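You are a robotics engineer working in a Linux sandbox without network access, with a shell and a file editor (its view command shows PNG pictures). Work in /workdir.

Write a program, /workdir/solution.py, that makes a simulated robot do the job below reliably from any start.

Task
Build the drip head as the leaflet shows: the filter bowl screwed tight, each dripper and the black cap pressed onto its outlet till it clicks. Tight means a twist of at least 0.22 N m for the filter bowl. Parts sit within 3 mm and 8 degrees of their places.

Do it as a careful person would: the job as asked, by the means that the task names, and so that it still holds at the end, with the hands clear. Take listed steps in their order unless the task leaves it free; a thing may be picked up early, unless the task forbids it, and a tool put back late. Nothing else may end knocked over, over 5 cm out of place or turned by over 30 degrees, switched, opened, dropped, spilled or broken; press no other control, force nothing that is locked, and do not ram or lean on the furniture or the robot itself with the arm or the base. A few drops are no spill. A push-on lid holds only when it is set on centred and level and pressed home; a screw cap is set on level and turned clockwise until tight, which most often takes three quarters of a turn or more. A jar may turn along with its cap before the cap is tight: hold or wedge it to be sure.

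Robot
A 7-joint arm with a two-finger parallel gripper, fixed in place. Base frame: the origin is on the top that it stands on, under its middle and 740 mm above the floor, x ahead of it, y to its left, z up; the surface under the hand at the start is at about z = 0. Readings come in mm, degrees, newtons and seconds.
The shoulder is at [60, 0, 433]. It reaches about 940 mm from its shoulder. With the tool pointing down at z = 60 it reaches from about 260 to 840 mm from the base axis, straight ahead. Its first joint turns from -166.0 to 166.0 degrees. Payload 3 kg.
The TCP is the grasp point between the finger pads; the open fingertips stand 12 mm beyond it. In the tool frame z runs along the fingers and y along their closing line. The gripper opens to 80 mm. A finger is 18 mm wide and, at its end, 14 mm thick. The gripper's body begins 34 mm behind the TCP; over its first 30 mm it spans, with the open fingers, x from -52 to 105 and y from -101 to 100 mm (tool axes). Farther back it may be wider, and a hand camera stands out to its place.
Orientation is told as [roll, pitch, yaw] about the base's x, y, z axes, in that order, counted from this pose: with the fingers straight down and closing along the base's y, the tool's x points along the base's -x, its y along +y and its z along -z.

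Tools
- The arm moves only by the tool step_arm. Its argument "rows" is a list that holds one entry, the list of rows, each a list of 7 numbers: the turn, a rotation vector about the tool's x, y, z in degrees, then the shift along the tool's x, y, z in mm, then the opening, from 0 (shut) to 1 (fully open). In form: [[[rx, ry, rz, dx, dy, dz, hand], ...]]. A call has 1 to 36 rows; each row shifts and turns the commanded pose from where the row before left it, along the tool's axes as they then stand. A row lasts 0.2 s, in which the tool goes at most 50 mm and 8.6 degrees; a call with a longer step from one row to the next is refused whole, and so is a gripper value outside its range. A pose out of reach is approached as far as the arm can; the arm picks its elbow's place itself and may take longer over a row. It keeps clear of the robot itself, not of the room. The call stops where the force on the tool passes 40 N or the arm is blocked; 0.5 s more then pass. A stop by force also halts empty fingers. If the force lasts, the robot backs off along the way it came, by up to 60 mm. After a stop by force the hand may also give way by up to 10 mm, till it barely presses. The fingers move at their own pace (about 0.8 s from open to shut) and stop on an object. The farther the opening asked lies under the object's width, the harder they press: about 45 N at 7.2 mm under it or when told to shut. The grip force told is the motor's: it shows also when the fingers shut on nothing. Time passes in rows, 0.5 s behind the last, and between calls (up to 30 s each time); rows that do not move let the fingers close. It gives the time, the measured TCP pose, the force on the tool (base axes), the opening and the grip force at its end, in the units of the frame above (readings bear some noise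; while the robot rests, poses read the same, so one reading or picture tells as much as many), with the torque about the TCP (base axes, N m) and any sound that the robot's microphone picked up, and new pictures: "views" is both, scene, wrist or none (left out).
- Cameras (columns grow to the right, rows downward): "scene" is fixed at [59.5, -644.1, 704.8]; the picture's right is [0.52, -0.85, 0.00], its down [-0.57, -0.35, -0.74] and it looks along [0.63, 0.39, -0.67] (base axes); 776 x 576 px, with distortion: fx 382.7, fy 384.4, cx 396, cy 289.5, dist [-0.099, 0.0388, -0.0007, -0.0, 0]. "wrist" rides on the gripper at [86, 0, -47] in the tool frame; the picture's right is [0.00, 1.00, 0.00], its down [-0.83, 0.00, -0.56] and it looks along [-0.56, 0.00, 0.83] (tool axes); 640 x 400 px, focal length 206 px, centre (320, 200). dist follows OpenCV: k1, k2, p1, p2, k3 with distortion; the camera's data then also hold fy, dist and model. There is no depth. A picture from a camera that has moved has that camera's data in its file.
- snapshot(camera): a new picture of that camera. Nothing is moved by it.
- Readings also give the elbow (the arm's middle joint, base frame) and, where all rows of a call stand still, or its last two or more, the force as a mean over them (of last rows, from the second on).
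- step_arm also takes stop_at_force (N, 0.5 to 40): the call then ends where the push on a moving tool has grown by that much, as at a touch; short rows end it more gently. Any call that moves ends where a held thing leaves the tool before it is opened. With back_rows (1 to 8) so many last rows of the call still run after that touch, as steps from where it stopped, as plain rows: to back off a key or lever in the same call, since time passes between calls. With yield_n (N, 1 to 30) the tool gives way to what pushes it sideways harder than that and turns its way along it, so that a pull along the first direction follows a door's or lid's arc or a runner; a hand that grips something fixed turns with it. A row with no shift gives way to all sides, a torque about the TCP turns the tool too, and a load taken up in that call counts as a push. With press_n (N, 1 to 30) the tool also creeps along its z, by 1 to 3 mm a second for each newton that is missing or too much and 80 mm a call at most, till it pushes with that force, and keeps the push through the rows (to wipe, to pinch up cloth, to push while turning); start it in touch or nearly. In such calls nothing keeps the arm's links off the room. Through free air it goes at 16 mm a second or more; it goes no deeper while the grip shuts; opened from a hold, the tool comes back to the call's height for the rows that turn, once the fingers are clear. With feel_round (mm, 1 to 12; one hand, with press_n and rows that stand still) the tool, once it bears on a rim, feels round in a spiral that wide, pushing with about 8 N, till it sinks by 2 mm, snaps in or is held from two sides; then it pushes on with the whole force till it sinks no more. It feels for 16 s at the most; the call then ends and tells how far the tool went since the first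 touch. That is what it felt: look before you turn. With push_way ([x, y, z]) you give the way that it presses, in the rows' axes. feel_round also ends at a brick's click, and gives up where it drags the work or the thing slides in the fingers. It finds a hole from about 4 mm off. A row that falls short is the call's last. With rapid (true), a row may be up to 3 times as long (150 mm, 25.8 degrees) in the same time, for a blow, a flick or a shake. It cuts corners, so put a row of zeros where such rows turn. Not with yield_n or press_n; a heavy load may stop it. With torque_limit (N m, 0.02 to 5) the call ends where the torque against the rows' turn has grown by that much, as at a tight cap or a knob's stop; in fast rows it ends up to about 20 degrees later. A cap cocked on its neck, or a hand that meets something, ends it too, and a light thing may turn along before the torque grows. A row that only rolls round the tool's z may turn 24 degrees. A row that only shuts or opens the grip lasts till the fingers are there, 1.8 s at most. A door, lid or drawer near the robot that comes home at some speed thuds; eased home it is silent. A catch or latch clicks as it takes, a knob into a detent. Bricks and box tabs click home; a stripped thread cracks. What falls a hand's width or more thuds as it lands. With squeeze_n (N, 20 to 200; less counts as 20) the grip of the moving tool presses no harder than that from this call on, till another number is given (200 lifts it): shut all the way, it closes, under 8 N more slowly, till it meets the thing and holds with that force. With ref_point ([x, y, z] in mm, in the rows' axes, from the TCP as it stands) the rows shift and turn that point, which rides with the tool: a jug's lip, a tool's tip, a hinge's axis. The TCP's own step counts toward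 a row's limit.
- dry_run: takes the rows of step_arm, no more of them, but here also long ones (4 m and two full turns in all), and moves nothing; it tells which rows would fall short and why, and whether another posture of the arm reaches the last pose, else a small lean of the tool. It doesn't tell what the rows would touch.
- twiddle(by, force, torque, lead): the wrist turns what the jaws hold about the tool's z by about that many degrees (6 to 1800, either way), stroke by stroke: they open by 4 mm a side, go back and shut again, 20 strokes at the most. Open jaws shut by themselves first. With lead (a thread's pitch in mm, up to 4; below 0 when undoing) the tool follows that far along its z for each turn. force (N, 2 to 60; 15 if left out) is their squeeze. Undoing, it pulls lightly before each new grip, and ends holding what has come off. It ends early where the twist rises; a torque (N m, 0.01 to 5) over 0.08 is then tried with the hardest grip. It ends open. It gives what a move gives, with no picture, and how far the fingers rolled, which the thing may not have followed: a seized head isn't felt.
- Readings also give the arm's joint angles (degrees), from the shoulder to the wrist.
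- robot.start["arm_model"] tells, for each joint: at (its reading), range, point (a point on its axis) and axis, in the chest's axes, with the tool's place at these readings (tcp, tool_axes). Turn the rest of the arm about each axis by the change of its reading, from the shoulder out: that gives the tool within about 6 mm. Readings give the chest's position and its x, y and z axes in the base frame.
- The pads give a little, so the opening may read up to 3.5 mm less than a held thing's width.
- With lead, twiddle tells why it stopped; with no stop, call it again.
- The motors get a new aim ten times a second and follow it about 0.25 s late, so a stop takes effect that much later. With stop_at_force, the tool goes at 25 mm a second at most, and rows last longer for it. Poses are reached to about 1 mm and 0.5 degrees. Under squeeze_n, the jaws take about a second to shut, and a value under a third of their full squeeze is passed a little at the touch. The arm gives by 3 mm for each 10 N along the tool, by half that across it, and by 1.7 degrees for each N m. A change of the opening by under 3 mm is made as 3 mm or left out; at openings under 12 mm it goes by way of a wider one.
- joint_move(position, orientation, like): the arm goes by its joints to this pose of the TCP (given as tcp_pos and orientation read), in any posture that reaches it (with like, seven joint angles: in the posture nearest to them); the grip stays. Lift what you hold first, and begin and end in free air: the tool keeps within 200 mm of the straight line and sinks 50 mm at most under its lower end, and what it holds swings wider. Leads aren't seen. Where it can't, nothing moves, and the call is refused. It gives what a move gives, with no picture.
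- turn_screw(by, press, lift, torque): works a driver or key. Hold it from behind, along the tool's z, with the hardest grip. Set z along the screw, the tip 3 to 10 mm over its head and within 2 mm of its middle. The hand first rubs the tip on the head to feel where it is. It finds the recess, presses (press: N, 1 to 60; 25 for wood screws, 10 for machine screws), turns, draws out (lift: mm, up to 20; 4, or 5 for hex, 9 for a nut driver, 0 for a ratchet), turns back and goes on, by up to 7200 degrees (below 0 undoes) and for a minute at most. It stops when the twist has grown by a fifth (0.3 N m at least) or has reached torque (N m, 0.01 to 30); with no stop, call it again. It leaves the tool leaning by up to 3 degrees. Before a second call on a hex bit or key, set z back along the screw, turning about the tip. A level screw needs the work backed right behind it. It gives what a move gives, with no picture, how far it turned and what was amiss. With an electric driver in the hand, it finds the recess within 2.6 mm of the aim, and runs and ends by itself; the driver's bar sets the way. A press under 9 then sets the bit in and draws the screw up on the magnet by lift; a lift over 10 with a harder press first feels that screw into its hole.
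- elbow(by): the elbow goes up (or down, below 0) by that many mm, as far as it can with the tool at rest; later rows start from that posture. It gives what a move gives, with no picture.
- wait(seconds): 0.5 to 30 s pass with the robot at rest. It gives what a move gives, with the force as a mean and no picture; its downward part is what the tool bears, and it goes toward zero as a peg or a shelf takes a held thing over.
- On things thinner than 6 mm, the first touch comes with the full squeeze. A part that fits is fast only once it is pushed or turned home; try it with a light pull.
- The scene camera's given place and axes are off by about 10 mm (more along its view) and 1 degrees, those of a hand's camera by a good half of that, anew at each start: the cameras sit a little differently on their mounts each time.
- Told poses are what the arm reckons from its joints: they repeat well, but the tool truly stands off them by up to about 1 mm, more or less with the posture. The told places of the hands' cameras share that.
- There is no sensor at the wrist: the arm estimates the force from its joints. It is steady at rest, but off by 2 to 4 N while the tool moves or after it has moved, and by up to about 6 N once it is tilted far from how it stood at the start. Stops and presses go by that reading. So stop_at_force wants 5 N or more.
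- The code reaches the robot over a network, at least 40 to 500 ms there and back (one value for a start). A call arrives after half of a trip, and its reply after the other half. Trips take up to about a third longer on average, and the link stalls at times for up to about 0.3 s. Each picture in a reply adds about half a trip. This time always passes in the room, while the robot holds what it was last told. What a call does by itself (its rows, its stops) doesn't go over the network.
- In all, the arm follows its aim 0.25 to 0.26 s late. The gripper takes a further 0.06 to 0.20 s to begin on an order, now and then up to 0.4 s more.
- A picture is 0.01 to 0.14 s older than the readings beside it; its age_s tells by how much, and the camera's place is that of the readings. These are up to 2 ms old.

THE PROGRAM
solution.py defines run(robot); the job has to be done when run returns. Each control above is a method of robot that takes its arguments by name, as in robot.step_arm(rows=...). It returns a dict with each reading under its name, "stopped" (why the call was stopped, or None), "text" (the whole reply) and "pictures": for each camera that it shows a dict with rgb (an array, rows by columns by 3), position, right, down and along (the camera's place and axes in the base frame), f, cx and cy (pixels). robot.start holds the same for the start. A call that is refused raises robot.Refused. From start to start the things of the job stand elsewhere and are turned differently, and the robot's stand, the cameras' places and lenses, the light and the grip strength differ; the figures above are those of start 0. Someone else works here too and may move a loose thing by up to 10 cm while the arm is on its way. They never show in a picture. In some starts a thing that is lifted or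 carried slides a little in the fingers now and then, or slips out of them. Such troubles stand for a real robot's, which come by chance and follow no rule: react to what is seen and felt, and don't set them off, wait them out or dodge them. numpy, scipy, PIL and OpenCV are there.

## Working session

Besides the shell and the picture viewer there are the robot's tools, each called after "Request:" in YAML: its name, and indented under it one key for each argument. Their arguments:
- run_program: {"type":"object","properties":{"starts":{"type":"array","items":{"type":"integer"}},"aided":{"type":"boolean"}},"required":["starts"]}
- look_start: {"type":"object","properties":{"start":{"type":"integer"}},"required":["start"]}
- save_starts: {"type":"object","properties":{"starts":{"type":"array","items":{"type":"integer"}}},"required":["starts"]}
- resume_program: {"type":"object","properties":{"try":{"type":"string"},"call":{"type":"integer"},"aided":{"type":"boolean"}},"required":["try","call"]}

Start 0 reads:
clock: 0.0
tcp_pos: [393.8, 398.0, 305.8]
orientation: [0.0, 0.0, 0.0]
ft_force: [0.0, 0.0, 0.0]
ft_torque: [0.0, 0.0, 0.0]
finger_gap: 80.0
grasp_force: 0.1
joint angles: [50.2, 5.3, -0.1, 132.2, 0.0, 42.5, 50.0]
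elbow: [131.1, 85.1, 739.8]
chest position: [-0.1, -0.2, 432.8]
chest axes: [[1.0, 0.0, 0.0], [0.0, 1.0, 0.0], [0.0, 0.0, 1.0]]
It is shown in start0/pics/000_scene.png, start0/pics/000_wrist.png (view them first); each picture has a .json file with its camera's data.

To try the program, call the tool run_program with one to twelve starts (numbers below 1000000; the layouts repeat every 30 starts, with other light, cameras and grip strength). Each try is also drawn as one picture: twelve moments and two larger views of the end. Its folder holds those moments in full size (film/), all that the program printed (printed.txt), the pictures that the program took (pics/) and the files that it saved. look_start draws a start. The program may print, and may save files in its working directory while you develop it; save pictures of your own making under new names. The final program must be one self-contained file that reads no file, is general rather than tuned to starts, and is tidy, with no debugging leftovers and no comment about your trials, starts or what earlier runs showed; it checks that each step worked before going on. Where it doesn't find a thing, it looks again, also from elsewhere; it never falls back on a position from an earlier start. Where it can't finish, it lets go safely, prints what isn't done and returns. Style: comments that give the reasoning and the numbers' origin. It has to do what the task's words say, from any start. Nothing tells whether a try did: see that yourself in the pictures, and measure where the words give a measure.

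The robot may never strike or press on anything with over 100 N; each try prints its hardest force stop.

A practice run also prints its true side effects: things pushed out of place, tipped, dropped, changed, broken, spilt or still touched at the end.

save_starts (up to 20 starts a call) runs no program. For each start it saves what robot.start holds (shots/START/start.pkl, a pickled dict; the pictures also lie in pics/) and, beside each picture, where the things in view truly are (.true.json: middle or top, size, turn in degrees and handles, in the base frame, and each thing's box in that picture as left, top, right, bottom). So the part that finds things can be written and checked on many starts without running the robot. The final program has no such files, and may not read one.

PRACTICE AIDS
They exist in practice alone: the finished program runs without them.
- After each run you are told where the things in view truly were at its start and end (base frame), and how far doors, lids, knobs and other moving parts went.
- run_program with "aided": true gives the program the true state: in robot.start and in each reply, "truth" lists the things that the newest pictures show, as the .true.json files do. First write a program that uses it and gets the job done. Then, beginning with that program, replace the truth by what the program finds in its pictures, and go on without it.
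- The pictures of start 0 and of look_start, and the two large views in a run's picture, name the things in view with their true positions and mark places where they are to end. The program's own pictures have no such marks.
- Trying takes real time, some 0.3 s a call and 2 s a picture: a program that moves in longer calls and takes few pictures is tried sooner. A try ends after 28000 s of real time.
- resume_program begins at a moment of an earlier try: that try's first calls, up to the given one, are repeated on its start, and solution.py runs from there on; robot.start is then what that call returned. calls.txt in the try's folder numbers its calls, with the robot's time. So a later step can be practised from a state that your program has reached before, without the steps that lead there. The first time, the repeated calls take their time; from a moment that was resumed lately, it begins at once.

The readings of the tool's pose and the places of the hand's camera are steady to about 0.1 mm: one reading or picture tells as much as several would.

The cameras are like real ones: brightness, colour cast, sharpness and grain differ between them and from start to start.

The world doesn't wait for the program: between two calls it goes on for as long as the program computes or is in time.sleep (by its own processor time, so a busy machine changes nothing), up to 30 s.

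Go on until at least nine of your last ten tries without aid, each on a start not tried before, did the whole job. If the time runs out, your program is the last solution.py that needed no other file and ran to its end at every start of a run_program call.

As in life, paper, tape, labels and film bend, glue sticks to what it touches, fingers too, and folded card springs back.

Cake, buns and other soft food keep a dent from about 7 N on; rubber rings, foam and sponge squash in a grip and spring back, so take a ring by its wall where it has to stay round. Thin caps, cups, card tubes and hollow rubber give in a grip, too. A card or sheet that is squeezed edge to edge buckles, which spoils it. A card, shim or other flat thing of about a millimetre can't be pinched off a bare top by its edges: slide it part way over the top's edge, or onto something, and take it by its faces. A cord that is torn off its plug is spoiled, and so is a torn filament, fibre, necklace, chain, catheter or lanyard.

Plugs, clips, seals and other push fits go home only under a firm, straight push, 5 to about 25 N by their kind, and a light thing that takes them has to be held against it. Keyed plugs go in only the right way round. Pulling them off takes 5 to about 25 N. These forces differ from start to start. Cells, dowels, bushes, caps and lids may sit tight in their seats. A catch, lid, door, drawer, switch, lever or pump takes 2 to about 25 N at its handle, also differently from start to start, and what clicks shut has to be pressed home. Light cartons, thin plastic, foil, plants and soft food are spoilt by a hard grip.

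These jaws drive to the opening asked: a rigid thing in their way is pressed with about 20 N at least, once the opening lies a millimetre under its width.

```bash
cd /workdir && ls -laR . | head -50 && cat start0/pics/*.json && nproc && free -g && python3 -c "import cv2, scipy, numpy, sys; print(cv2.__version__, scipy.__version__, numpy.__version__, sys.version)"
```

```text
.:
total 16
drwxr-xr-x  4 agent agent 4096 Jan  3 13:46 .
drwxr-xr-x 22 root  root  4096 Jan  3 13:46 ..
drwxr-xr-x  2 agent agent 4096 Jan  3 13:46 pics
drwxr-xr-x  3 agent agent 4096 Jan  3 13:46 start0

./pics:
total 8
drwxr-xr-x 2 agent agent 4096 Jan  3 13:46 .
drwxr-xr-x 4 agent agent 4096 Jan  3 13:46 ..

./start0:
total 12
drwxr-xr-x 3 agent agent 4096 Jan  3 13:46 .
drwxr-xr-x 4 agent agent 4096 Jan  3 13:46 ..
drwxr-xr-x 2 agent agent 4096 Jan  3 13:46 pics

./start0/pics:
total 1140
drwxr-xr-x 2 agent agent   4096 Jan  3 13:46 .
drwxr-xr-x 3 agent agent   4096 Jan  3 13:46 ..
-rw-r--r-- 1 agent agent    270 Jan  1  1970 000_scene.json
-rw-r--r-- 1 agent agent 720418 Jan  1  1970 000_scene.png
-rw-r--r-- 1 agent agent    188 Jan  1  1970 000_wrist.json
-rw-r--r-- 1 agent agent 428019 Jan  1  1970 000_wrist.png
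{"position": [59.5, -644.1, 704.8], "right": [0.5227, -0.8525, 0.0], "down": [-0.5742, -0.352, -0.7391], "along": [0.6301, 0.3863, -0.6735], "f": 382.7, "cx": 396.0, "cy": 289.5, "fy": 384.4, "dist": [-0.099, 0.0388, -0.0007, -0.0, 0], "model": "radial", "age_s": 0.118}{"position": [307.5, 397.5, 352.3], "right": [-0.0011, 1.0, -0.0], "down": [0.827, 0.0009, 0.5622], "along": [0.5622, 0.0005, -0.827], "f": 206.3, "cx": 320.0, "cy": 200.0, "age_s": 0.114}2
               total        used        free      shared  buff/cache   available
Mem:               3           0           3           0           0           3
Swap:              0           0           0
4.12.0 1.16.1 2.3.5 3.13.15 (main, Aug  5 2026, 12:25:43) [GCC 15.3.0]
```

View /workdir/start0/pics/000_scene.png

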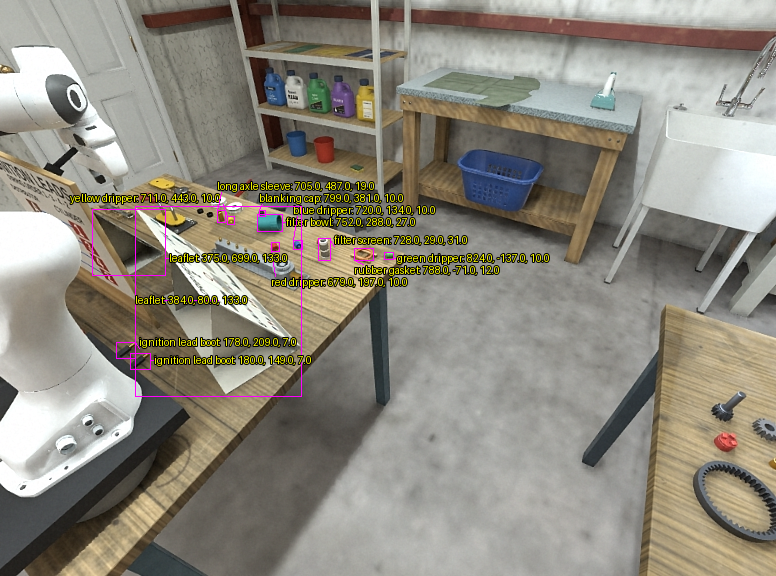

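View /workdir/start0/pics/000_wrist.png

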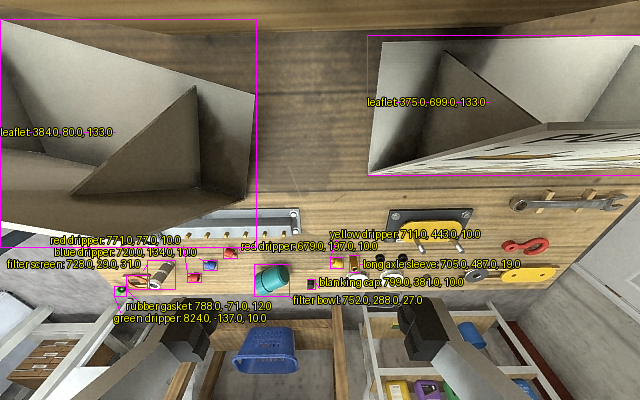

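Request:
save_starts:
  starts: [0,1,2,3,4,5,6,7,8,9,10,11,12,13,14,15,16,17,18,19]

```text
shots/0: start.pkl, pics/000_scene.true.json, pics/000_wrist.true.json
shots/1: start.pkl, pics/000_scene.true.json, pics/000_wrist.true.json
shots/2: start.pkl, pics/000_scene.true.json, pics/000_wrist.true.json
shots/3: start.pkl, pics/000_scene.true.json, pics/000_wrist.true.json
shots/4: start.pkl, pics/000_scene.true.json, pics/000_wrist.true.json
shots/5: start.pkl, pics/000_scene.true.json, pics/000_wrist.true.json
shots/6: start.pkl, pics/000_scene.true.json, pics/000_wrist.true.json
shots/7: start.pkl, pics/000_scene.true.json, pics/000_wrist.true.json
shots/8: start.pkl, pics/000_scene.true.json, pics/000_wrist.true.json
shots/9: start.pkl, pics/000_scene.true.json, pics/000_wrist.true.json
shots/10: start.pkl, pics/000_scene.true.json, pics/000_wrist.true.json
shots/11: start.pkl, pics/000_scene.true.json, pics/000_wrist.true.json
shots/12: start.pkl, pics/000_scene.true.json, pics/000_wrist.true.json
shots/13: start.pkl, pics/000_scene.true.json, pics/000_wrist.true.json
shots/14: start.pkl, pics/000_scene.true.json, pics/000_wrist.true.json
shots/15: start.pkl, pics/000_scene.true.json, pics/000_wrist.true.json
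shots/16: start.pkl, pics/000_scene.true.json, pics/000_wrist.true.json
shots/17: start.pkl, pics/000_scene.true.json, pics/000_wrist.true.json
shots/18: start.pkl, pics/000_scene.true.json, pics/000_wrist.true.json
shots/19: start.pkl, pics/000_scene.true.json, pics/000_wrist.true.json
```

Request:
look_start:
  start: 1

```text
clock: 0.0
tcp_pos: [316.0, 378.2, 327.2]
orientation: [0.0, 0.0, 0.0]
ft_force: [0.0, 0.0, 0.0]
ft_torque: [0.0, 0.0, 0.0]
finger_gap: 79.9
grasp_force: 0.1
joint angles: [52.7, -6.7, 3.2, 143.3, 0.5, 43.4, 55.5]
elbow: [83.2, 38.0, 757.0]
chest position: [0.1, 0.1, 433.0]
chest axes: [[1.0, 0.0, 0.0], [0.0, 1.0, 0.0], [0.0, 0.0, 1.0]]
pictures: runs/002_start1/pics/000_scene.png, runs/002_start1/pics/000_wrist.png
```

```bash
cd /workdir && ls -R shots/0 && cat shots/0/pics/000_scene.true.json && echo && cat shots/0/pics/000_wrist.true.json && python3 -c "
import pickle
d=pickle.load(open('shots/0/start.pkl','rb'))
for k,v in d.items():
    if k!='pictures': print(k,repr(v))
for k,v in d['pictures'].items(): print(k,{a:b for a,b in v.items() if a!='rgb'})
"
```

```text
shots/0:
pics
start.pkl

shots/0/pics:
000_scene.json
000_scene.png
000_scene.true.json
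000_wrist.json
000_wrist.png
000_wrist.true.json
{"time_s": 0.0, "things": [{"name": "filter screen", "centre": [728.0, 29.0, 31.0], "size": [26.0, 25.0, 62.0], "yaw": -7.0, "tilt": 0, "foot_top_z": [0.0, 62.0], "box": [318, 238, 330, 260]}, {"name": "rubber gasket", "centre": [788.0, -71.0, 12.0], "size": [56.0, 56.0, 4.0], "yaw": 91.0, "tilt": 0, "foot_top_z": [10.0, 14.0], "box": [354, 248, 373, 260]}, {"name": "filter bowl", "centre": [752.0, 288.0, 27.0], "size": [56.0, 56.0, 70.0], "yaw": 120.0, "tilt": 93, "foot_top_z": [-3.0, 57.0], "box": [257, 214, 282, 231]}, {"name": "blue dripper", "centre": [720.0, 134.0, 10.0], "size": [20.0, 20.0, 29.0], "yaw": 67.0, "tilt": 90, "foot_top_z": [0.0, 20.0], "box": [293, 240, 302, 249]}, {"name": "red dripper", "centre": [679.0, 197.0, 10.0], "size": [20.0, 20.0, 29.0], "yaw": -121.0, "tilt": 90, "foot_top_z": [0.0, 20.0], "box": [271, 242, 279, 251]}, {"name": "blanking cap", "centre": [799.0, 381.0, 10.0], "size": [20.0, 20.0, 20.0], "yaw": 111.0, "tilt": 0, "foot_top_z": [0.0, 20.0], "box": [259, 210, 265, 216]}, {"name": "yellow dripper", "centre": [711.0, 443.0, 10.0], "size": [20.0, 20.0, 29.0], "yaw": 57.0, "tilt": 90, "foot_top_z": [0.0, 20.0], "box": [227, 216, 234, 224]}, {"name": "red dripper", "centre": [771.0, 77.0, 10.0], "size": [20.0, 20.0, 29.0], "yaw": 82.0, "tilt": 90, "foot_top_z": [0.0, 20.0]}, {"name": "green dripper", "centre": [824.0, -137.0, 10.0], "size": [20.0, 20.0, 29.0], "yaw": -51.0, "tilt": 90, "foot_top_z": [0.0, 20.0], "box": [384, 252, 393, 259]}, {"name": "leaflet", "centre": [375.0, 699.0, 133.0], "size": [420.0, 193.0, 265.0], "yaw": 91.0, "tilt": 0, "foot_top_z": [0.0, 265.0], "box": [92, 209, 165, 275]}, {"name": "leaflet", "centre": [384.0, 80.0, 133.0], "size": [420.0, 193.0, 265.0],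 "yaw": 75.0, "tilt": 0, "foot_top_z": [0.0, 265.0], "box": [135, 206, 301, 396]}, {"name": "ignition lead boot", "centre": [178.0, 209.0, 7.0], "size": [16.0, 16.0, 54.0], "yaw": 91.0, "tilt": 90, "foot_top_z": [-3.0, 18.0], "box": [116, 342, 135, 358]}, {"name": "long axle sleeve", "centre": [705.0, 487.0, 19.0], "size": [18.0, 17.0, 37.0], "yaw": 91.0, "tilt": 0, "foot_top_z": [0.0, 37.0], "box": [217, 210, 225, 222]}, {"name": "ignition lead boot", "centre": [180.0, 149.0, 7.0], "size": [16.0, 16.0, 54.0], "yaw": 91.0, "tilt": 90, "foot_top_z": [-3.0, 18.0], "box": [130, 353, 150, 369]}]}
{"time_s": 0.0, "things": [{"name": "filter screen", "centre": [728.0, 29.0, 31.0], "size": [26.0, 25.0, 62.0], "yaw": -7.0, "tilt": 0, "foot_top_z": [0.0, 62.0], "box": [147, 260, 175, 289]}, {"name": "rubber gasket", "centre": [788.0, -71.0, 12.0], "size": [56.0, 56.0, 4.0], "yaw": 91.0, "tilt": 0, "foot_top_z": [10.0, 14.0], "box": [126, 275, 149, 289]}, {"name": "filter bowl", "centre": [752.0, 288.0, 27.0], "size": [56.0, 56.0, 70.0], "yaw": 120.0, "tilt": 93, "foot_top_z": [-3.0, 57.0], "box": [254, 264, 289, 296]}, {"name": "blue dripper", "centre": [720.0, 134.0, 10.0], "size": [20.0, 20.0, 29.0], "yaw": 67.0, "tilt": 90, "foot_top_z": [0.0, 20.0], "box": [203, 260, 217, 270]}, {"name": "red dripper", "centre": [679.0, 197.0, 10.0], "size": [20.0, 20.0, 29.0], "yaw": -121.0, "tilt": 90, "foot_top_z": [0.0, 20.0], "box": [223, 247, 237, 258]}, {"name": "blanking cap", "centre": [799.0, 381.0, 10.0], "size": [20.0, 20.0, 20.0], "yaw": 111.0, "tilt": 0, "foot_top_z": [0.0, 20.0], "box": [307, 279, 315, 289]}, {"name": "yellow dripper", "centre": [711.0, 443.0, 10.0], "size": [20.0, 20.0, 29.0], "yaw": 57.0, "tilt": 90, "foot_top_z": [0.0, 20.0], "box": [330, 257, 343, 268]}, {"name":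 "red dripper", "centre": [771.0, 77.0, 10.0], "size": [20.0, 20.0, 29.0], "yaw": 82.0, "tilt": 90, "foot_top_z": [0.0, 20.0], "box": [187, 273, 201, 282]}, {"name": "green dripper", "centre": [824.0, -137.0, 10.0], "size": [20.0, 20.0, 29.0], "yaw": -51.0, "tilt": 90, "foot_top_z": [0.0, 20.0], "box": [114, 286, 126, 296]}, {"name": "leaflet", "centre": [375.0, 699.0, 133.0], "size": [420.0, 193.0, 265.0], "yaw": 91.0, "tilt": 0, "foot_top_z": [0.0, 265.0], "box": [367, 35, 640, 175]}, {"name": "leaflet", "centre": [384.0, 80.0, 133.0], "size": [420.0, 193.0, 265.0], "yaw": 75.0, "tilt": 0, "foot_top_z": [0.0, 265.0], "box": [0, 19, 256, 247]}, {"name": "ignition lead boot", "centre": [178.0, 209.0, 7.0], "size": [16.0, 16.0, 54.0], "yaw": 91.0, "tilt": 90, "foot_top_z": [-3.0, 18.0]}, {"name": "long axle sleeve", "centre": [705.0, 487.0, 19.0], "size": [18.0, 17.0, 37.0], "yaw": 91.0, "tilt": 0, "foot_top_z": [0.0, 37.0], "box": [349, 255, 359, 272]}, {"name": "ignition lead boot", "centre": [180.0, 149.0, 7.0], "size": [16.0, 16.0, 54.0], "yaw": 91.0, "tilt": 90, "foot_top_z": [-3.0, 18.0]}]}stopped None
text 'clock: 0.0\ntcp_pos: [393.8, 398.0, 305.8]\norientation: [0.0, 0.0, 0.0]\nft_force: [0.0, 0.0, 0.0]\nft_torque: [0.0, 0.0, 0.0]\nfinger_gap: 80.0\ngrasp_force: 0.1\njoint angles: [50.2, 5.3, -0.1, 132.2, 0.0, 42.5, 50.0]\nelbow: [131.1, 85.1, 739.8]\nchest position: [-0.1, -0.2, 432.8]\nchest axes: [[1.0, 0.0, 0.0], [0.0, 1.0, 0.0], [0.0, 0.0, 1.0]]'
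clock 0.0
tcp_pos [393.8, 398.0, 305.8]
orientation [0.0, 0.0, 0.0]
ft_force [0.0, 0.0, 0.0]
ft_torque [0.0, 0.0, 0.0]
finger_gap 80.0
grasp_force 0.1
joint angles [50.2, 5.3, -0.1, 132.2, 0.0, 42.5, 50.0]
elbow [131.1, 85.1, 739.8]
chest position [-0.1, -0.2, 432.8]
chest axes [[1.0, 0.0, 0.0], [0.0, 1.0, 0.0], [0.0, 0.0, 1.0]]
arm_model {'at': [50.15, 5.26, -0.14, 132.24, 0.02, 42.52, 49.98], 'range': [[-164.0, 164.0], [-99.0, 99.0], [-164.0, 164.0], [6.0, 174.0], [-164.0, 164.0], [-33.0, 179.0], [-209.0, 119.0]], 'point': [[60.0, 0.0, 0.0], [60.0, 0.0, 0.0], [78.6, 22.2, 314.7], [131.3, 85.2, 307.1], [337.2, 330.5, 79.8], [337.2, 330.5, 79.8], [393.7, 397.9, -27.2]], 'axis': [[0.0, 0.0, 1.0], [-0.7678, 0.6407, 0.0], [0.0587, 0.0704, 0.9958], [-0.7662, 0.6426, -0.0002], [0.4343, 0.5176, -0.7372], [-0.7661, 0.6427, 0.0], [-0.0002, -0.0002, -1.0]], 'slides': [False, False, False, False, False, False, False], 'tcp': [393.7, 397.9, -127.2], 'tool_axes': [[-1.0, -0.0003, 0.0002], [-0.0003, 1.0, -0.0002], [-0.0002, -0.0002, -1.0]]}
scene {'position': array([  59.5, -644.1,  704.8]), 'right': array([ 0.5227, -0.8525,  0.    ]), 'down': array([-0.5742, -0.352 , -0.7391]), 'along': array([ 0.6301,  0.3863, -0.6735]), 'f': 382.7, 'cx': 396.0, 'cy': 289.5, 'fy': 384.4, 'dist': array([-0.099 ,  0.0388, -0.0007, -0.    ,  0.    ]), 'model': 'radial', 'age_s': 0.118}
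wrist {'position': array([307.5, 397.5, 352.3]), 'right': array([-0.0011,  1.    , -0.    ]), 'down': array([0.827 , 0.0009, 0.5622]), 'along': array([ 5.622e-01,  5.000e-04, -8.270e-01]), 'f': 206.3, 'cx': 320.0, 'cy': 200.0, 'age_s': 0.114}
```

View /workdir/runs/002_start1/pics/000_scene.png

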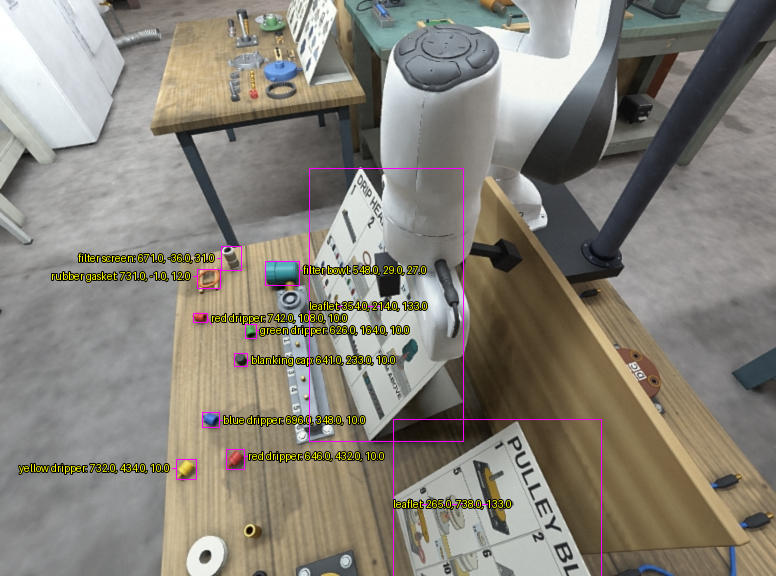

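View /workdir/runs/002_start1/pics/000_wrist.png

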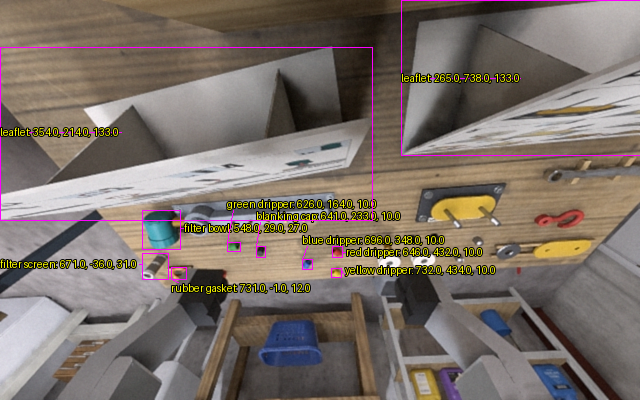

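Request:
save_starts:
  starts: [20,21,22,23,24,25,26,27,28,29]

```text
shots/20: start.pkl, pics/000_scene.true.json, pics/000_wrist.true.json
shots/21: start.pkl, pics/000_scene.true.json, pics/000_wrist.true.json
shots/22: start.pkl, pics/000_scene.true.json, pics/000_wrist.true.json
shots/23: start.pkl, pics/000_scene.true.json, pics/000_wrist.true.json
shots/24: start.pkl, pics/000_scene.true.json, pics/000_wrist.true.json
shots/25: start.pkl, pics/000_scene.true.json, pics/000_wrist.true.json
shots/26: start.pkl, pics/000_scene.true.json, pics/000_wrist.true.json
shots/27: start.pkl, pics/000_scene.true.json, pics/000_wrist.true.json
shots/28: start.pkl, pics/000_scene.true.json, pics/000_wrist.true.json
shots/29: start.pkl, pics/000_scene.true.json, pics/000_wrist.true.json
```

```bash
cd /workdir && mkdir -p dev && cat > dev/mont.py <<'E'
import pickle, numpy as np, cv2, json
for cam in ['scene','wrist']:
  for g in range(5):
    ims=[]
    for s in range(g*6,g*6+6):
        d=pickle.load(open(f'shots/{s}/start.pkl','rb'))
        im=d['pictures'][cam]['rgb'][:,:,::-1].copy()
        im=cv2.resize(im,(776,576) if cam=='scene' else (640,400))
        cv2.putText(im,str(s),(10,30),0,1,(0,0,255),2)
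        ims.append(im)
    cv2.imwrite(f'dev/m_{cam}{g}.jpg',np.vstack([np.hstack(ims[:3]),np.hstack(ims[3:])]))
for s in range(30):
    d=pickle.load(open(f'shots/{s}/start.pkl','rb'))
    T={}
    for cam in ['scene','wrist']:
        for t in json.load(open(f'shots/{s}/pics/000_{cam}.true.json'))['things']:
            T[(t['name'],tuple(t['centre']))]=t
    print('---',s,d['tcp_pos'],d['orientation'],d['pictures']['scene']['position'],d['pictures']['scene']['rgb'].shape,d['pictures']['wrist']['rgb'].shape,d['pictures']['wrist']['f'])
    for k,t in sorted(T.items()): print('   ',t['name'],t['centre'],t['size'],t['yaw'],t['tilt'])
E
python3 dev/mont.py > dev/layouts.txt; grep -- --- dev/layouts.txt; grep -v -- --- dev/layouts.txt | sed 's/\[.*//' | sort | uniq -c
```

```text
--- 0 [393.8, 398.0, 305.8] [0.0, 0.0, 0.0] [  59.5 -644.1  704.8] (576, 776, 3) (400, 640, 3) 206.3
--- 1 [316.0, 378.2, 327.2] [0.0, 0.0, 0.0] [398.  641.2 712.4] (576, 776, 3) (400, 640, 3) 206.3
--- 2 [460.9, 106.0, 288.9] [0.0, 0.1, -0.2] [407.1 493.6 712.9] (576, 776, 3) (400, 640, 3) 206.3
--- 3 [328.6, -283.0, 284.9] [-0.1, 0.0, -0.1] [ 406.5 -638.6  553.6] (576, 776, 3) (400, 640, 3) 206.3
--- 4 [447.9, -88.9, 327.1] [0.0, -0.1, 0.0] [ 52.5 638.8 711.3] (576, 776, 3) (400, 640, 3) 206.3
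--- 5 [511.9, 200.5, 363.5] [0.0, 0.0, 0.0] [ 61.4 649.7 545.2] (576, 776, 3) (400, 640, 3) 206.3
--- 6 [484.9, -25.0, 338.5] [0.0, -0.1, 0.0] [219.4 640.9 712.5] (576, 776, 3) (400, 640, 3) 206.3
--- 7 [418.8, -245.0, 257.6] [0.0, 0.0, 0.0] [ 401.7 -489.2  544.6] (576, 776, 3) (400, 640, 3) 206.3
--- 8 [304.8, 379.6, 339.7] [0.0, 0.0, 0.0] [  52.1 -638.   706.1] (576, 776, 3) (400, 640, 3) 206.3
--- 9 [458.8, -157.1, 352.7] [0.1, 0.0, 0.0] [229.  489.9 560.3] (576, 776, 3) (400, 640, 3) 206.3
--- 10 [543.7, 103.0, 326.2] [0.0, -0.1, 0.0] [ 220.5 -488.1  715.4] (576, 776, 3) (400, 640, 3) 206.3
--- 11 [155.1, 397.2, 276.6] [0.0, 0.0, 0.0] [397.6 643.5 547.6] (576, 776, 3) (400, 640, 3) 206.3
--- 12 [503.1, 246.4, 295.9] [0.0, 0.0, 0.0] [  61.7 -646.7  715.7] (576, 776, 3) (400, 640, 3) 206.3
--- 13 [522.0, 102.3, 331.5] [0.0, 0.0, 0.0] [398.6 642.6 708. ] (576, 776, 3) (400, 640, 3) 206.3
--- 14 [405.5, -266.4, 333.8] [0.0, 0.0, 0.1] [228.  642.2 704.9] (576, 776, 3) (400, 640, 3) 206.3
--- 15 [482.3, -54.1, 264.0] [-0.1, 0.0, 0.2] [229.6 642.9 545.9] (576, 776, 3) (400, 640, 3) 206.3
--- 16 [452.4, -283.1, 301.6] [0.0, 0.0, 0.0] [ 398.7 -642.3  708.1] (576, 776, 3) (400, 640, 3) 206.3
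--- 17 [415.3, -158.0, 282.6] [0.0, 0.1, 0.1] [ 397.7 -493.9  707.4] (576, 776, 3) (400, 640, 3) 206.3
--- 18 [481.6, -58.5, 305.0] [0.0, 0.0, 0.1] [405.1 491.6 709.6] (576, 776, 3) (400, 640, 3) 206.3
--- 19 [500.4, 448.3, 314.4] [0.0, 0.0, 0.0] [ 224.6 -486.5  710. ] (576, 776, 3) (400, 640, 3) 206.3
--- 20 [57.7, 421.8, 320.0] [-0.1, -0.2, 0.2] [393.8 501.8 547.5] (576, 776, 3) (400, 640, 3) 206.3
--- 21 [513.4, 222.8, 262.6] [0.0, 0.0, -0.1] [  57.9 -492.6  704.5] (576, 776, 3) (400, 640, 3) 206.3
--- 22 [251.9, 500.4, 335.4] [0.1, 0.0, 0.0] [396.2 644.2 541.6] (576, 776, 3) (400, 640, 3) 206.3
--- 23 [291.7, 387.9, 339.6] [0.0, 0.0, 0.1] [ 402.7 -488.8  705.2] (576, 776, 3) (400, 640, 3) 206.3
--- 24 [475.4, 295.6, 286.4] [0.0, 0.0, 0.0] [399.1 645.3 700.1] (576, 776, 3) (400, 640, 3) 206.3
--- 25 [446.1, 338.1, 310.4] [0.0, 0.0, 0.0] [ 54.5 644.7 701.6] (576, 776, 3) (400, 640, 3) 206.3
--- 26 [494.4, -183.9, 282.7] [0.1, 0.1, -0.1] [406.9 640.3 711.8] (576, 776, 3) (400, 640, 3) 206.3
--- 27 [481.6, -61.8, 273.0] [0.0, 0.0, 0.0] [  61.4 -490.3  553.3] (576, 776, 3) (400, 640, 3) 206.3
--- 28 [437.4, -288.0, 293.3] [0.0, 0.0, 0.0] [ 402.3 -640.2  543.7] (576, 776, 3) (400, 640, 3) 206.3
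--- 29 [49.4, 506.7, 342.2] [0.1, 0.0, 0.0] [394.6 645.2 701.7] (576, 776, 3) (400, 640, 3) 206.3
     30     blanking cap 
     30     blue dripper 
     30     filter bowl 
     30     filter screen 
     30     green dripper 
     12     ignition lead boot 
     29     leaflet 
      5     long axle sleeve 
      1     nylon sheave 
     60     red dripper 
     30     rubber gasket 
      4     short collar 
     30     yellow dripper 
```

View /workdir/dev/m_scene0.jpg

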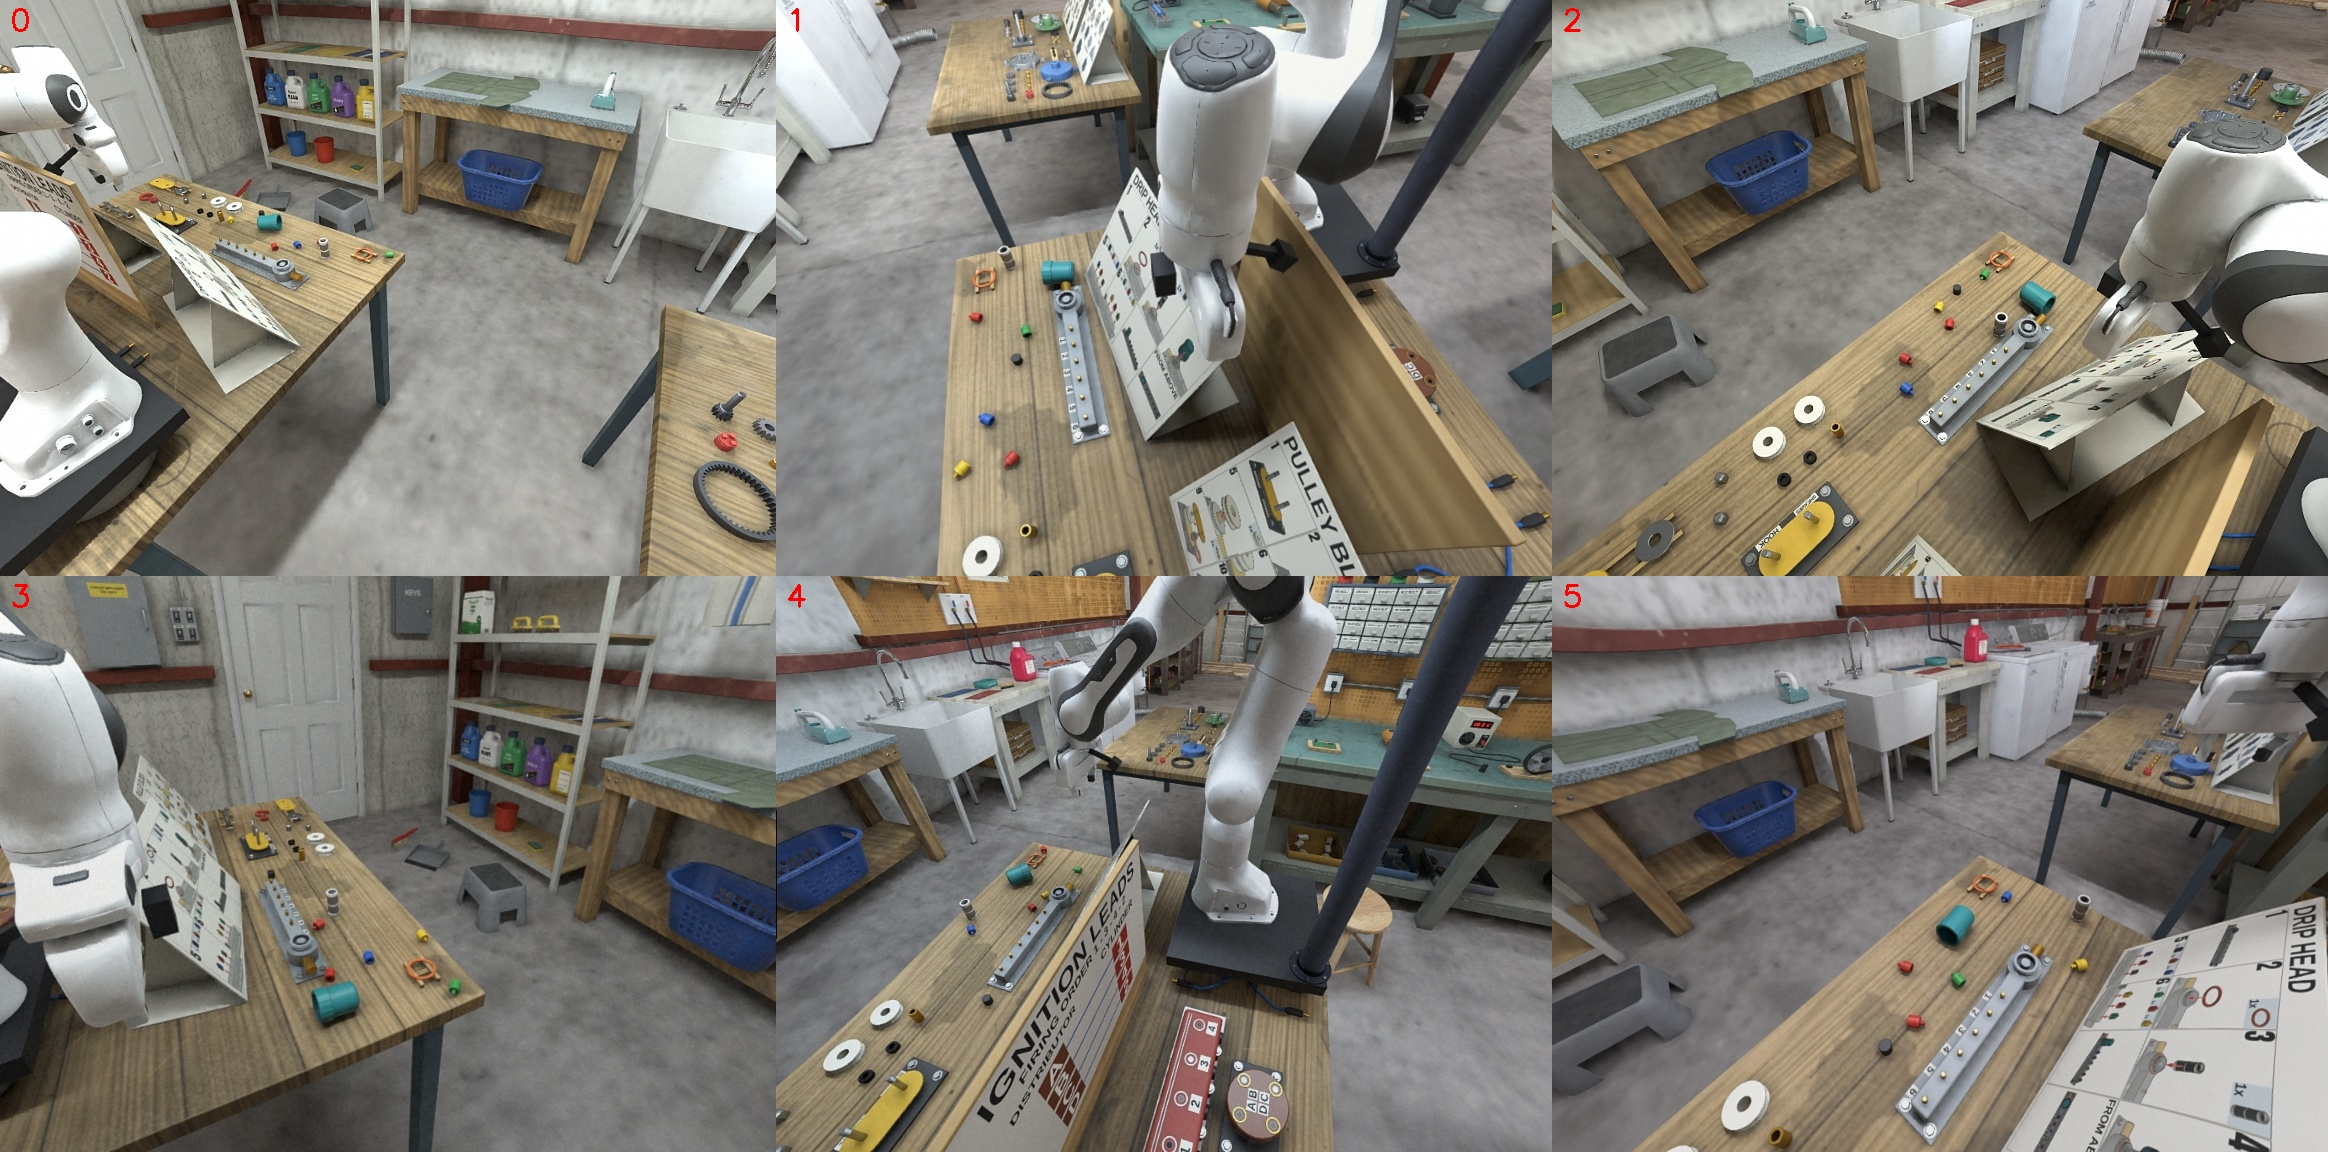

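```bash
cd /workdir && cat > dev/tab.py <<'E'
import pickle, json, numpy as np
names=['filter screen','rubber gasket','filter bowl','blanking cap','blue dripper','red dripper','green dripper','yellow dripper','leaflet']
ab=dict(zip(names,['scr','gas','bowl','cap','B','R','G','Y','leaf']))
for s in range(30):
    T={}
    for cam in ['scene','wrist']:
        for t in json.load(open(f'shots/{s}/pics/000_{cam}.true.json'))['things']:
            T[(t['name'],tuple(t['centre']))]=t
    o=[]
    for n in names:
        for k,t in T.items():
            if k[0]==n: o.append(f"{ab[n]}({t['centre'][0]:.0f},{t['centre'][1]:.0f},{t['centre'][2]:.0f}|{t['yaw']:.0f},{t['tilt']})")
    print(s,' '.join(o))
E
python3 dev/tab.py
```

```text
0 scr(728,29,31|-7,0) gas(788,-71,12|91,0) bowl(752,288,27|120,93) cap(799,381,10|111,0) B(720,134,10|67,90) R(679,197,10|-121,90) R(771,77,10|82,90) G(824,-137,10|-51,90) Y(711,443,10|57,90) leaf(375,699,133|91,0) leaf(384,80,133|75,0)
1 scr(671,-36,31|-95,0) gas(731,-1,12|95,0) bowl(548,29,27|175,93) cap(641,233,10|-173,0) B(696,348,10|151,90) R(742,108,10|160,90) R(646,432,10|-134,90) G(626,164,10|106,90) Y(732,434,10|-132,90) leaf(354,214,133|102,0) leaf(265,738,133|95,0)
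2 scr(686,80,31|118,0) gas(836,-84,12|94,0) bowl(685,-44,27|-1,93) cap(836,69,10|98,0) B(709,319,10|10,90) R(775,147,10|131,90) R(765,278,10|16,90) G(826,-12,10|-73,90) Y(827,133,10|119,90) leaf(426,86,133|74,0)
3 scr(680,97,31|-60,0) gas(747,-171,12|87,0) bowl(568,-175,27|-4,93) cap(600,338,10|-17,0) B(677,-85,10|-103,90) R(626,61,10|24,90) R(591,-92,10|-26,90) G(771,-244,10|42,90) Y(806,-91,10|84,90)
4 scr(739,163,31|13,0) gas(693,-109,12|87,0) bowl(688,-13,27|47,93) cap(528,376,10|-138,0) B(699,212,10|-41,90) R(692,-166,10|-51,90) R(585,90,10|158,90) G(529,-97,10|-176,90) Y(568,31,10|-23,90) leaf(341,53,133|92,0)
5 scr(496,364,31|-54,0) gas(599,558,12|141,0) bowl(468,630,27|-33,93) cap(240,749,10|-154,0) B(553,514,10|-36,90) R(279,703,10|80,90) R(384,731,10|-112,90) G(357,633,10|-141,90) Y(375,402,10|-82,90)
6 scr(851,-104,31|-59,0) gas(823,-39,12|93,0) bowl(703,132,27|-137,93) cap(743,320,10|77,0) B(721,250,10|121,90) R(663,378,10|-44,90) R(783,64,10|-64,90) G(806,267,10|-56,90) Y(715,368,10|109,90) leaf(426,225,133|93,0)
7 scr(588,-126,31|114,0) gas(741,-202,12|83,0) bowl(763,-27,27|145,93) cap(697,252,10|-59,0) B(746,234,10|-161,90) R(591,-195,10|73,90) R(706,91,10|29,90) G(745,146,10|55,90) Y(728,299,10|97,90) leaf(379,120,133|84,0)
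8 scr(559,22,31|-169,0) gas(736,-47,12|87,0) bowl(663,137,27|0,93) cap(718,198,10|10,0) B(759,289,10|67,90) R(587,-56,10|-83,90) R(799,72,10|-177,90) G(760,123,10|24,90) Y(671,239,10|-179,90) leaf(371,123,133|95,0)
9 scr(771,-82,31|-50,0) gas(761,-144,12|86,0) bowl(646,-139,27|-34,93) cap(737,289,10|-146,0) B(655,296,10|-3,90) R(669,199,10|138,90) R(723,-58,10|-141,90) G(707,132,10|-97,90) Y(638,86,10|113,90) leaf(405,80,133|80,0)
10 scr(731,145,31|-144,0) gas(800,-46,12|92,0) bowl(513,-73,27|-153,93) cap(745,222,10|-130,0) B(706,-34,10|-51,90) R(694,305,10|-64,90) R(692,252,10|179,90) G(833,262,10|-170,90) Y(657,415,10|79,90) leaf(450,235,133|90,0)
11 scr(536,386,31|-178,0) gas(646,444,12|133,0) bowl(443,557,27|84,93) cap(312,744,10|162,0) B(263,683,10|4,90) R(245,741,10|83,90) R(365,624,10|37,90) G(461,434,10|3,90) Y(385,687,10|-55,90) leaf(200,356,133|130,0)
12 scr(620,33,31|140,0) gas(748,-118,12|78,0) bowl(717,-24,27|73,93) cap(676,172,10|32,0) B(671,124,10|94,90) R(640,-129,10|174,90) R(747,387,10|15,90) G(575,-120,10|-130,90) Y(720,66,10|-9,90) leaf(356,58,133|84,0)
13 scr(597,418,31|-85,0) gas(592,514,12|137,0) bowl(508,447,27|42,93) cap(170,562,10|79,0) B(396,585,10|-76,90) R(436,673,10|-117,90) R(282,780,10|-176,90) G(553,593,10|120,90) Y(322,634,10|56,90)
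14 scr(719,-21,31|-67,0) gas(777,-93,12|91,0) bowl(652,273,27|-124,93) cap(633,177,10|1,0) B(575,419,10|-133,90) R(827,18,10|150,90) R(660,108,10|129,90) G(678,-161,10|61,90) Y(640,58,10|63,90)
15 scr(718,295,31|79,0) gas(735,10,12|93,0) bowl(639,-32,27|-179,93) cap(759,221,10|153,0) B(732,425,10|10,90) R(683,389,10|14,90) R(617,227,10|7,90) G(599,463,10|34,90) Y(674,257,10|-98,90) leaf(395,169,133|93,0)
16 scr(852,84,31|-17,0) gas(824,-128,12|85,0) bowl(739,-104,27|-29,93) cap(761,36,10|139,0) B(760,331,10|-118,90) R(742,-187,10|43,90) R(774,207,10|-180,90) G(849,188,10|58,90) Y(663,-112,10|175,90)
17 scr(691,220,31|92,0) gas(760,-64,12|93,0) bowl(693,47,27|-44,93) cap(634,257,10|167,0) B(656,329,10|-159,90) R(600,-84,10|7,90) R(625,131,10|-178,90) G(763,289,10|24,90) Y(599,-13,10|-4,90) leaf(400,75,133|94,0)
18 scr(541,-75,31|-130,0) gas(735,-72,12|89,0) bowl(681,38,27|-52,93) cap(694,360,10|59,0) B(676,168,10|70,90) R(657,-100,10|-56,90) R(754,252,10|-112,90) G(751,369,10|-113,90) Y(586,356,10|30,90) leaf(340,256,133|84,0)
19 scr(612,-114,31|-103,0) gas(808,-151,12|86,0) bowl(788,26,27|-41,93) cap(696,-7,10|141,0) B(679,132,10|-16,90) R(583,381,10|178,90) R(704,78,10|53,90) G(751,143,10|103,90) Y(725,282,10|-16,90) leaf(469,655,133|86,0) leaf(420,86,133|73,0)
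20 scr(340,442,31|-99,0) gas(494,467,12|131,0) bowl(329,560,27|87,93) cap(396,656,10|-152,0) B(172,608,10|-167,90) R(456,396,10|65,90) R(61,714,10|157,90) G(182,700,10|7,90) Y(-18,730,10|-120,90) leaf(99,355,133|144,0)
21 scr(559,-141,31|-163,0) gas(741,-104,12|89,0) bowl(556,-49,27|174,93) cap(607,36,10|23,0) B(669,-61,10|86,90) R(640,396,10|179,90) R(798,92,10|16,90) G(739,36,10|116,90) Y(710,136,10|-62,90) leaf(331,81,133|81,0)
22 scr(678,203,31|174,0) gas(713,-18,12|90,0) bowl(618,40,27|57,93) cap(616,285,10|54,0) B(692,98,10|48,90) R(553,-67,10|-100,90) R(693,328,10|-128,90) G(753,366,10|-99,90) Y(672,455,10|8,90) leaf(318,761,133|90,0) leaf(328,157,133|75,0)
23 scr(702,-21,31|-136,0) gas(775,-1,12|92,0) bowl(772,360,27|-11,93) cap(672,304,10|19,0) B(735,241,10|177,90) R(563,-11,10|112,90) R(665,343,10|6,90) G(810,132,10|16,90) Y(671,116,10|-157,90) leaf(392,225,133|95,0)
24 scr(640,334,31|-59,0) gas(757,43,12|97,0) bowl(729,119,27|-42,93) cap(648,275,10|115,0) B(743,369,10|113,90) R(675,421,10|79,90) R(594,419,10|-144,90) G(678,544,10|160,90) Y(543,516,10|20,90) leaf(393,260,133|101,0)
25 scr(177,569,31|-110,0) gas(590,527,12|139,0) bowl(515,427,27|123,93) cap(350,619,10|-50,0) B(246,665,10|126,90) R(396,754,10|-151,90) R(48,754,10|-141,90) G(253,767,10|-108,90) Y(519,558,10|-99,90) leaf(191,353,133|139,0)
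26 scr(714,-95,31|-123,0) gas(800,-61,12|96,0) bowl(644,327,27|-34,93) cap(745,294,10|14,0) B(665,213,10|109,90) R(743,-157,10|143,90) R(730,354,10|-162,90) G(791,413,10|40,90) Y(697,426,10|77,90) leaf(391,58,133|82,0)
27 scr(749,95,31|-169,0) gas(790,-9,12|90,0) bowl(748,306,27|84,93) cap(667,-7,10|-97,0) B(704,149,10|82,90) R(757,153,10|-34,90) R(810,228,10|-87,90) G(825,94,10|112,90) Y(704,378,10|-169,90) leaf(394,149,133|83,0)
28 scr(608,-242,31|168,0) gas(730,-203,12|85,0) bowl(674,113,27|124,93) cap(613,-135,10|-51,0) B(664,4,10|-102,90) R(628,-66,10|120,90) R(798,-66,10|154,90) G(764,91,10|59,90) Y(796,295,10|122,90) leaf(391,30,133|96,0)
29 scr(533,445,31|60,0) gas(602,482,12|135,0) bowl(410,711,27|-128,93) cap(402,491,10|-57,0) B(258,717,10|-30,90) R(490,652,10|115,90) R(349,603,10|-7,90) G(369,550,10|134,90) Y(469,475,10|-150,90) leaf(216,354,133|135,0)
```

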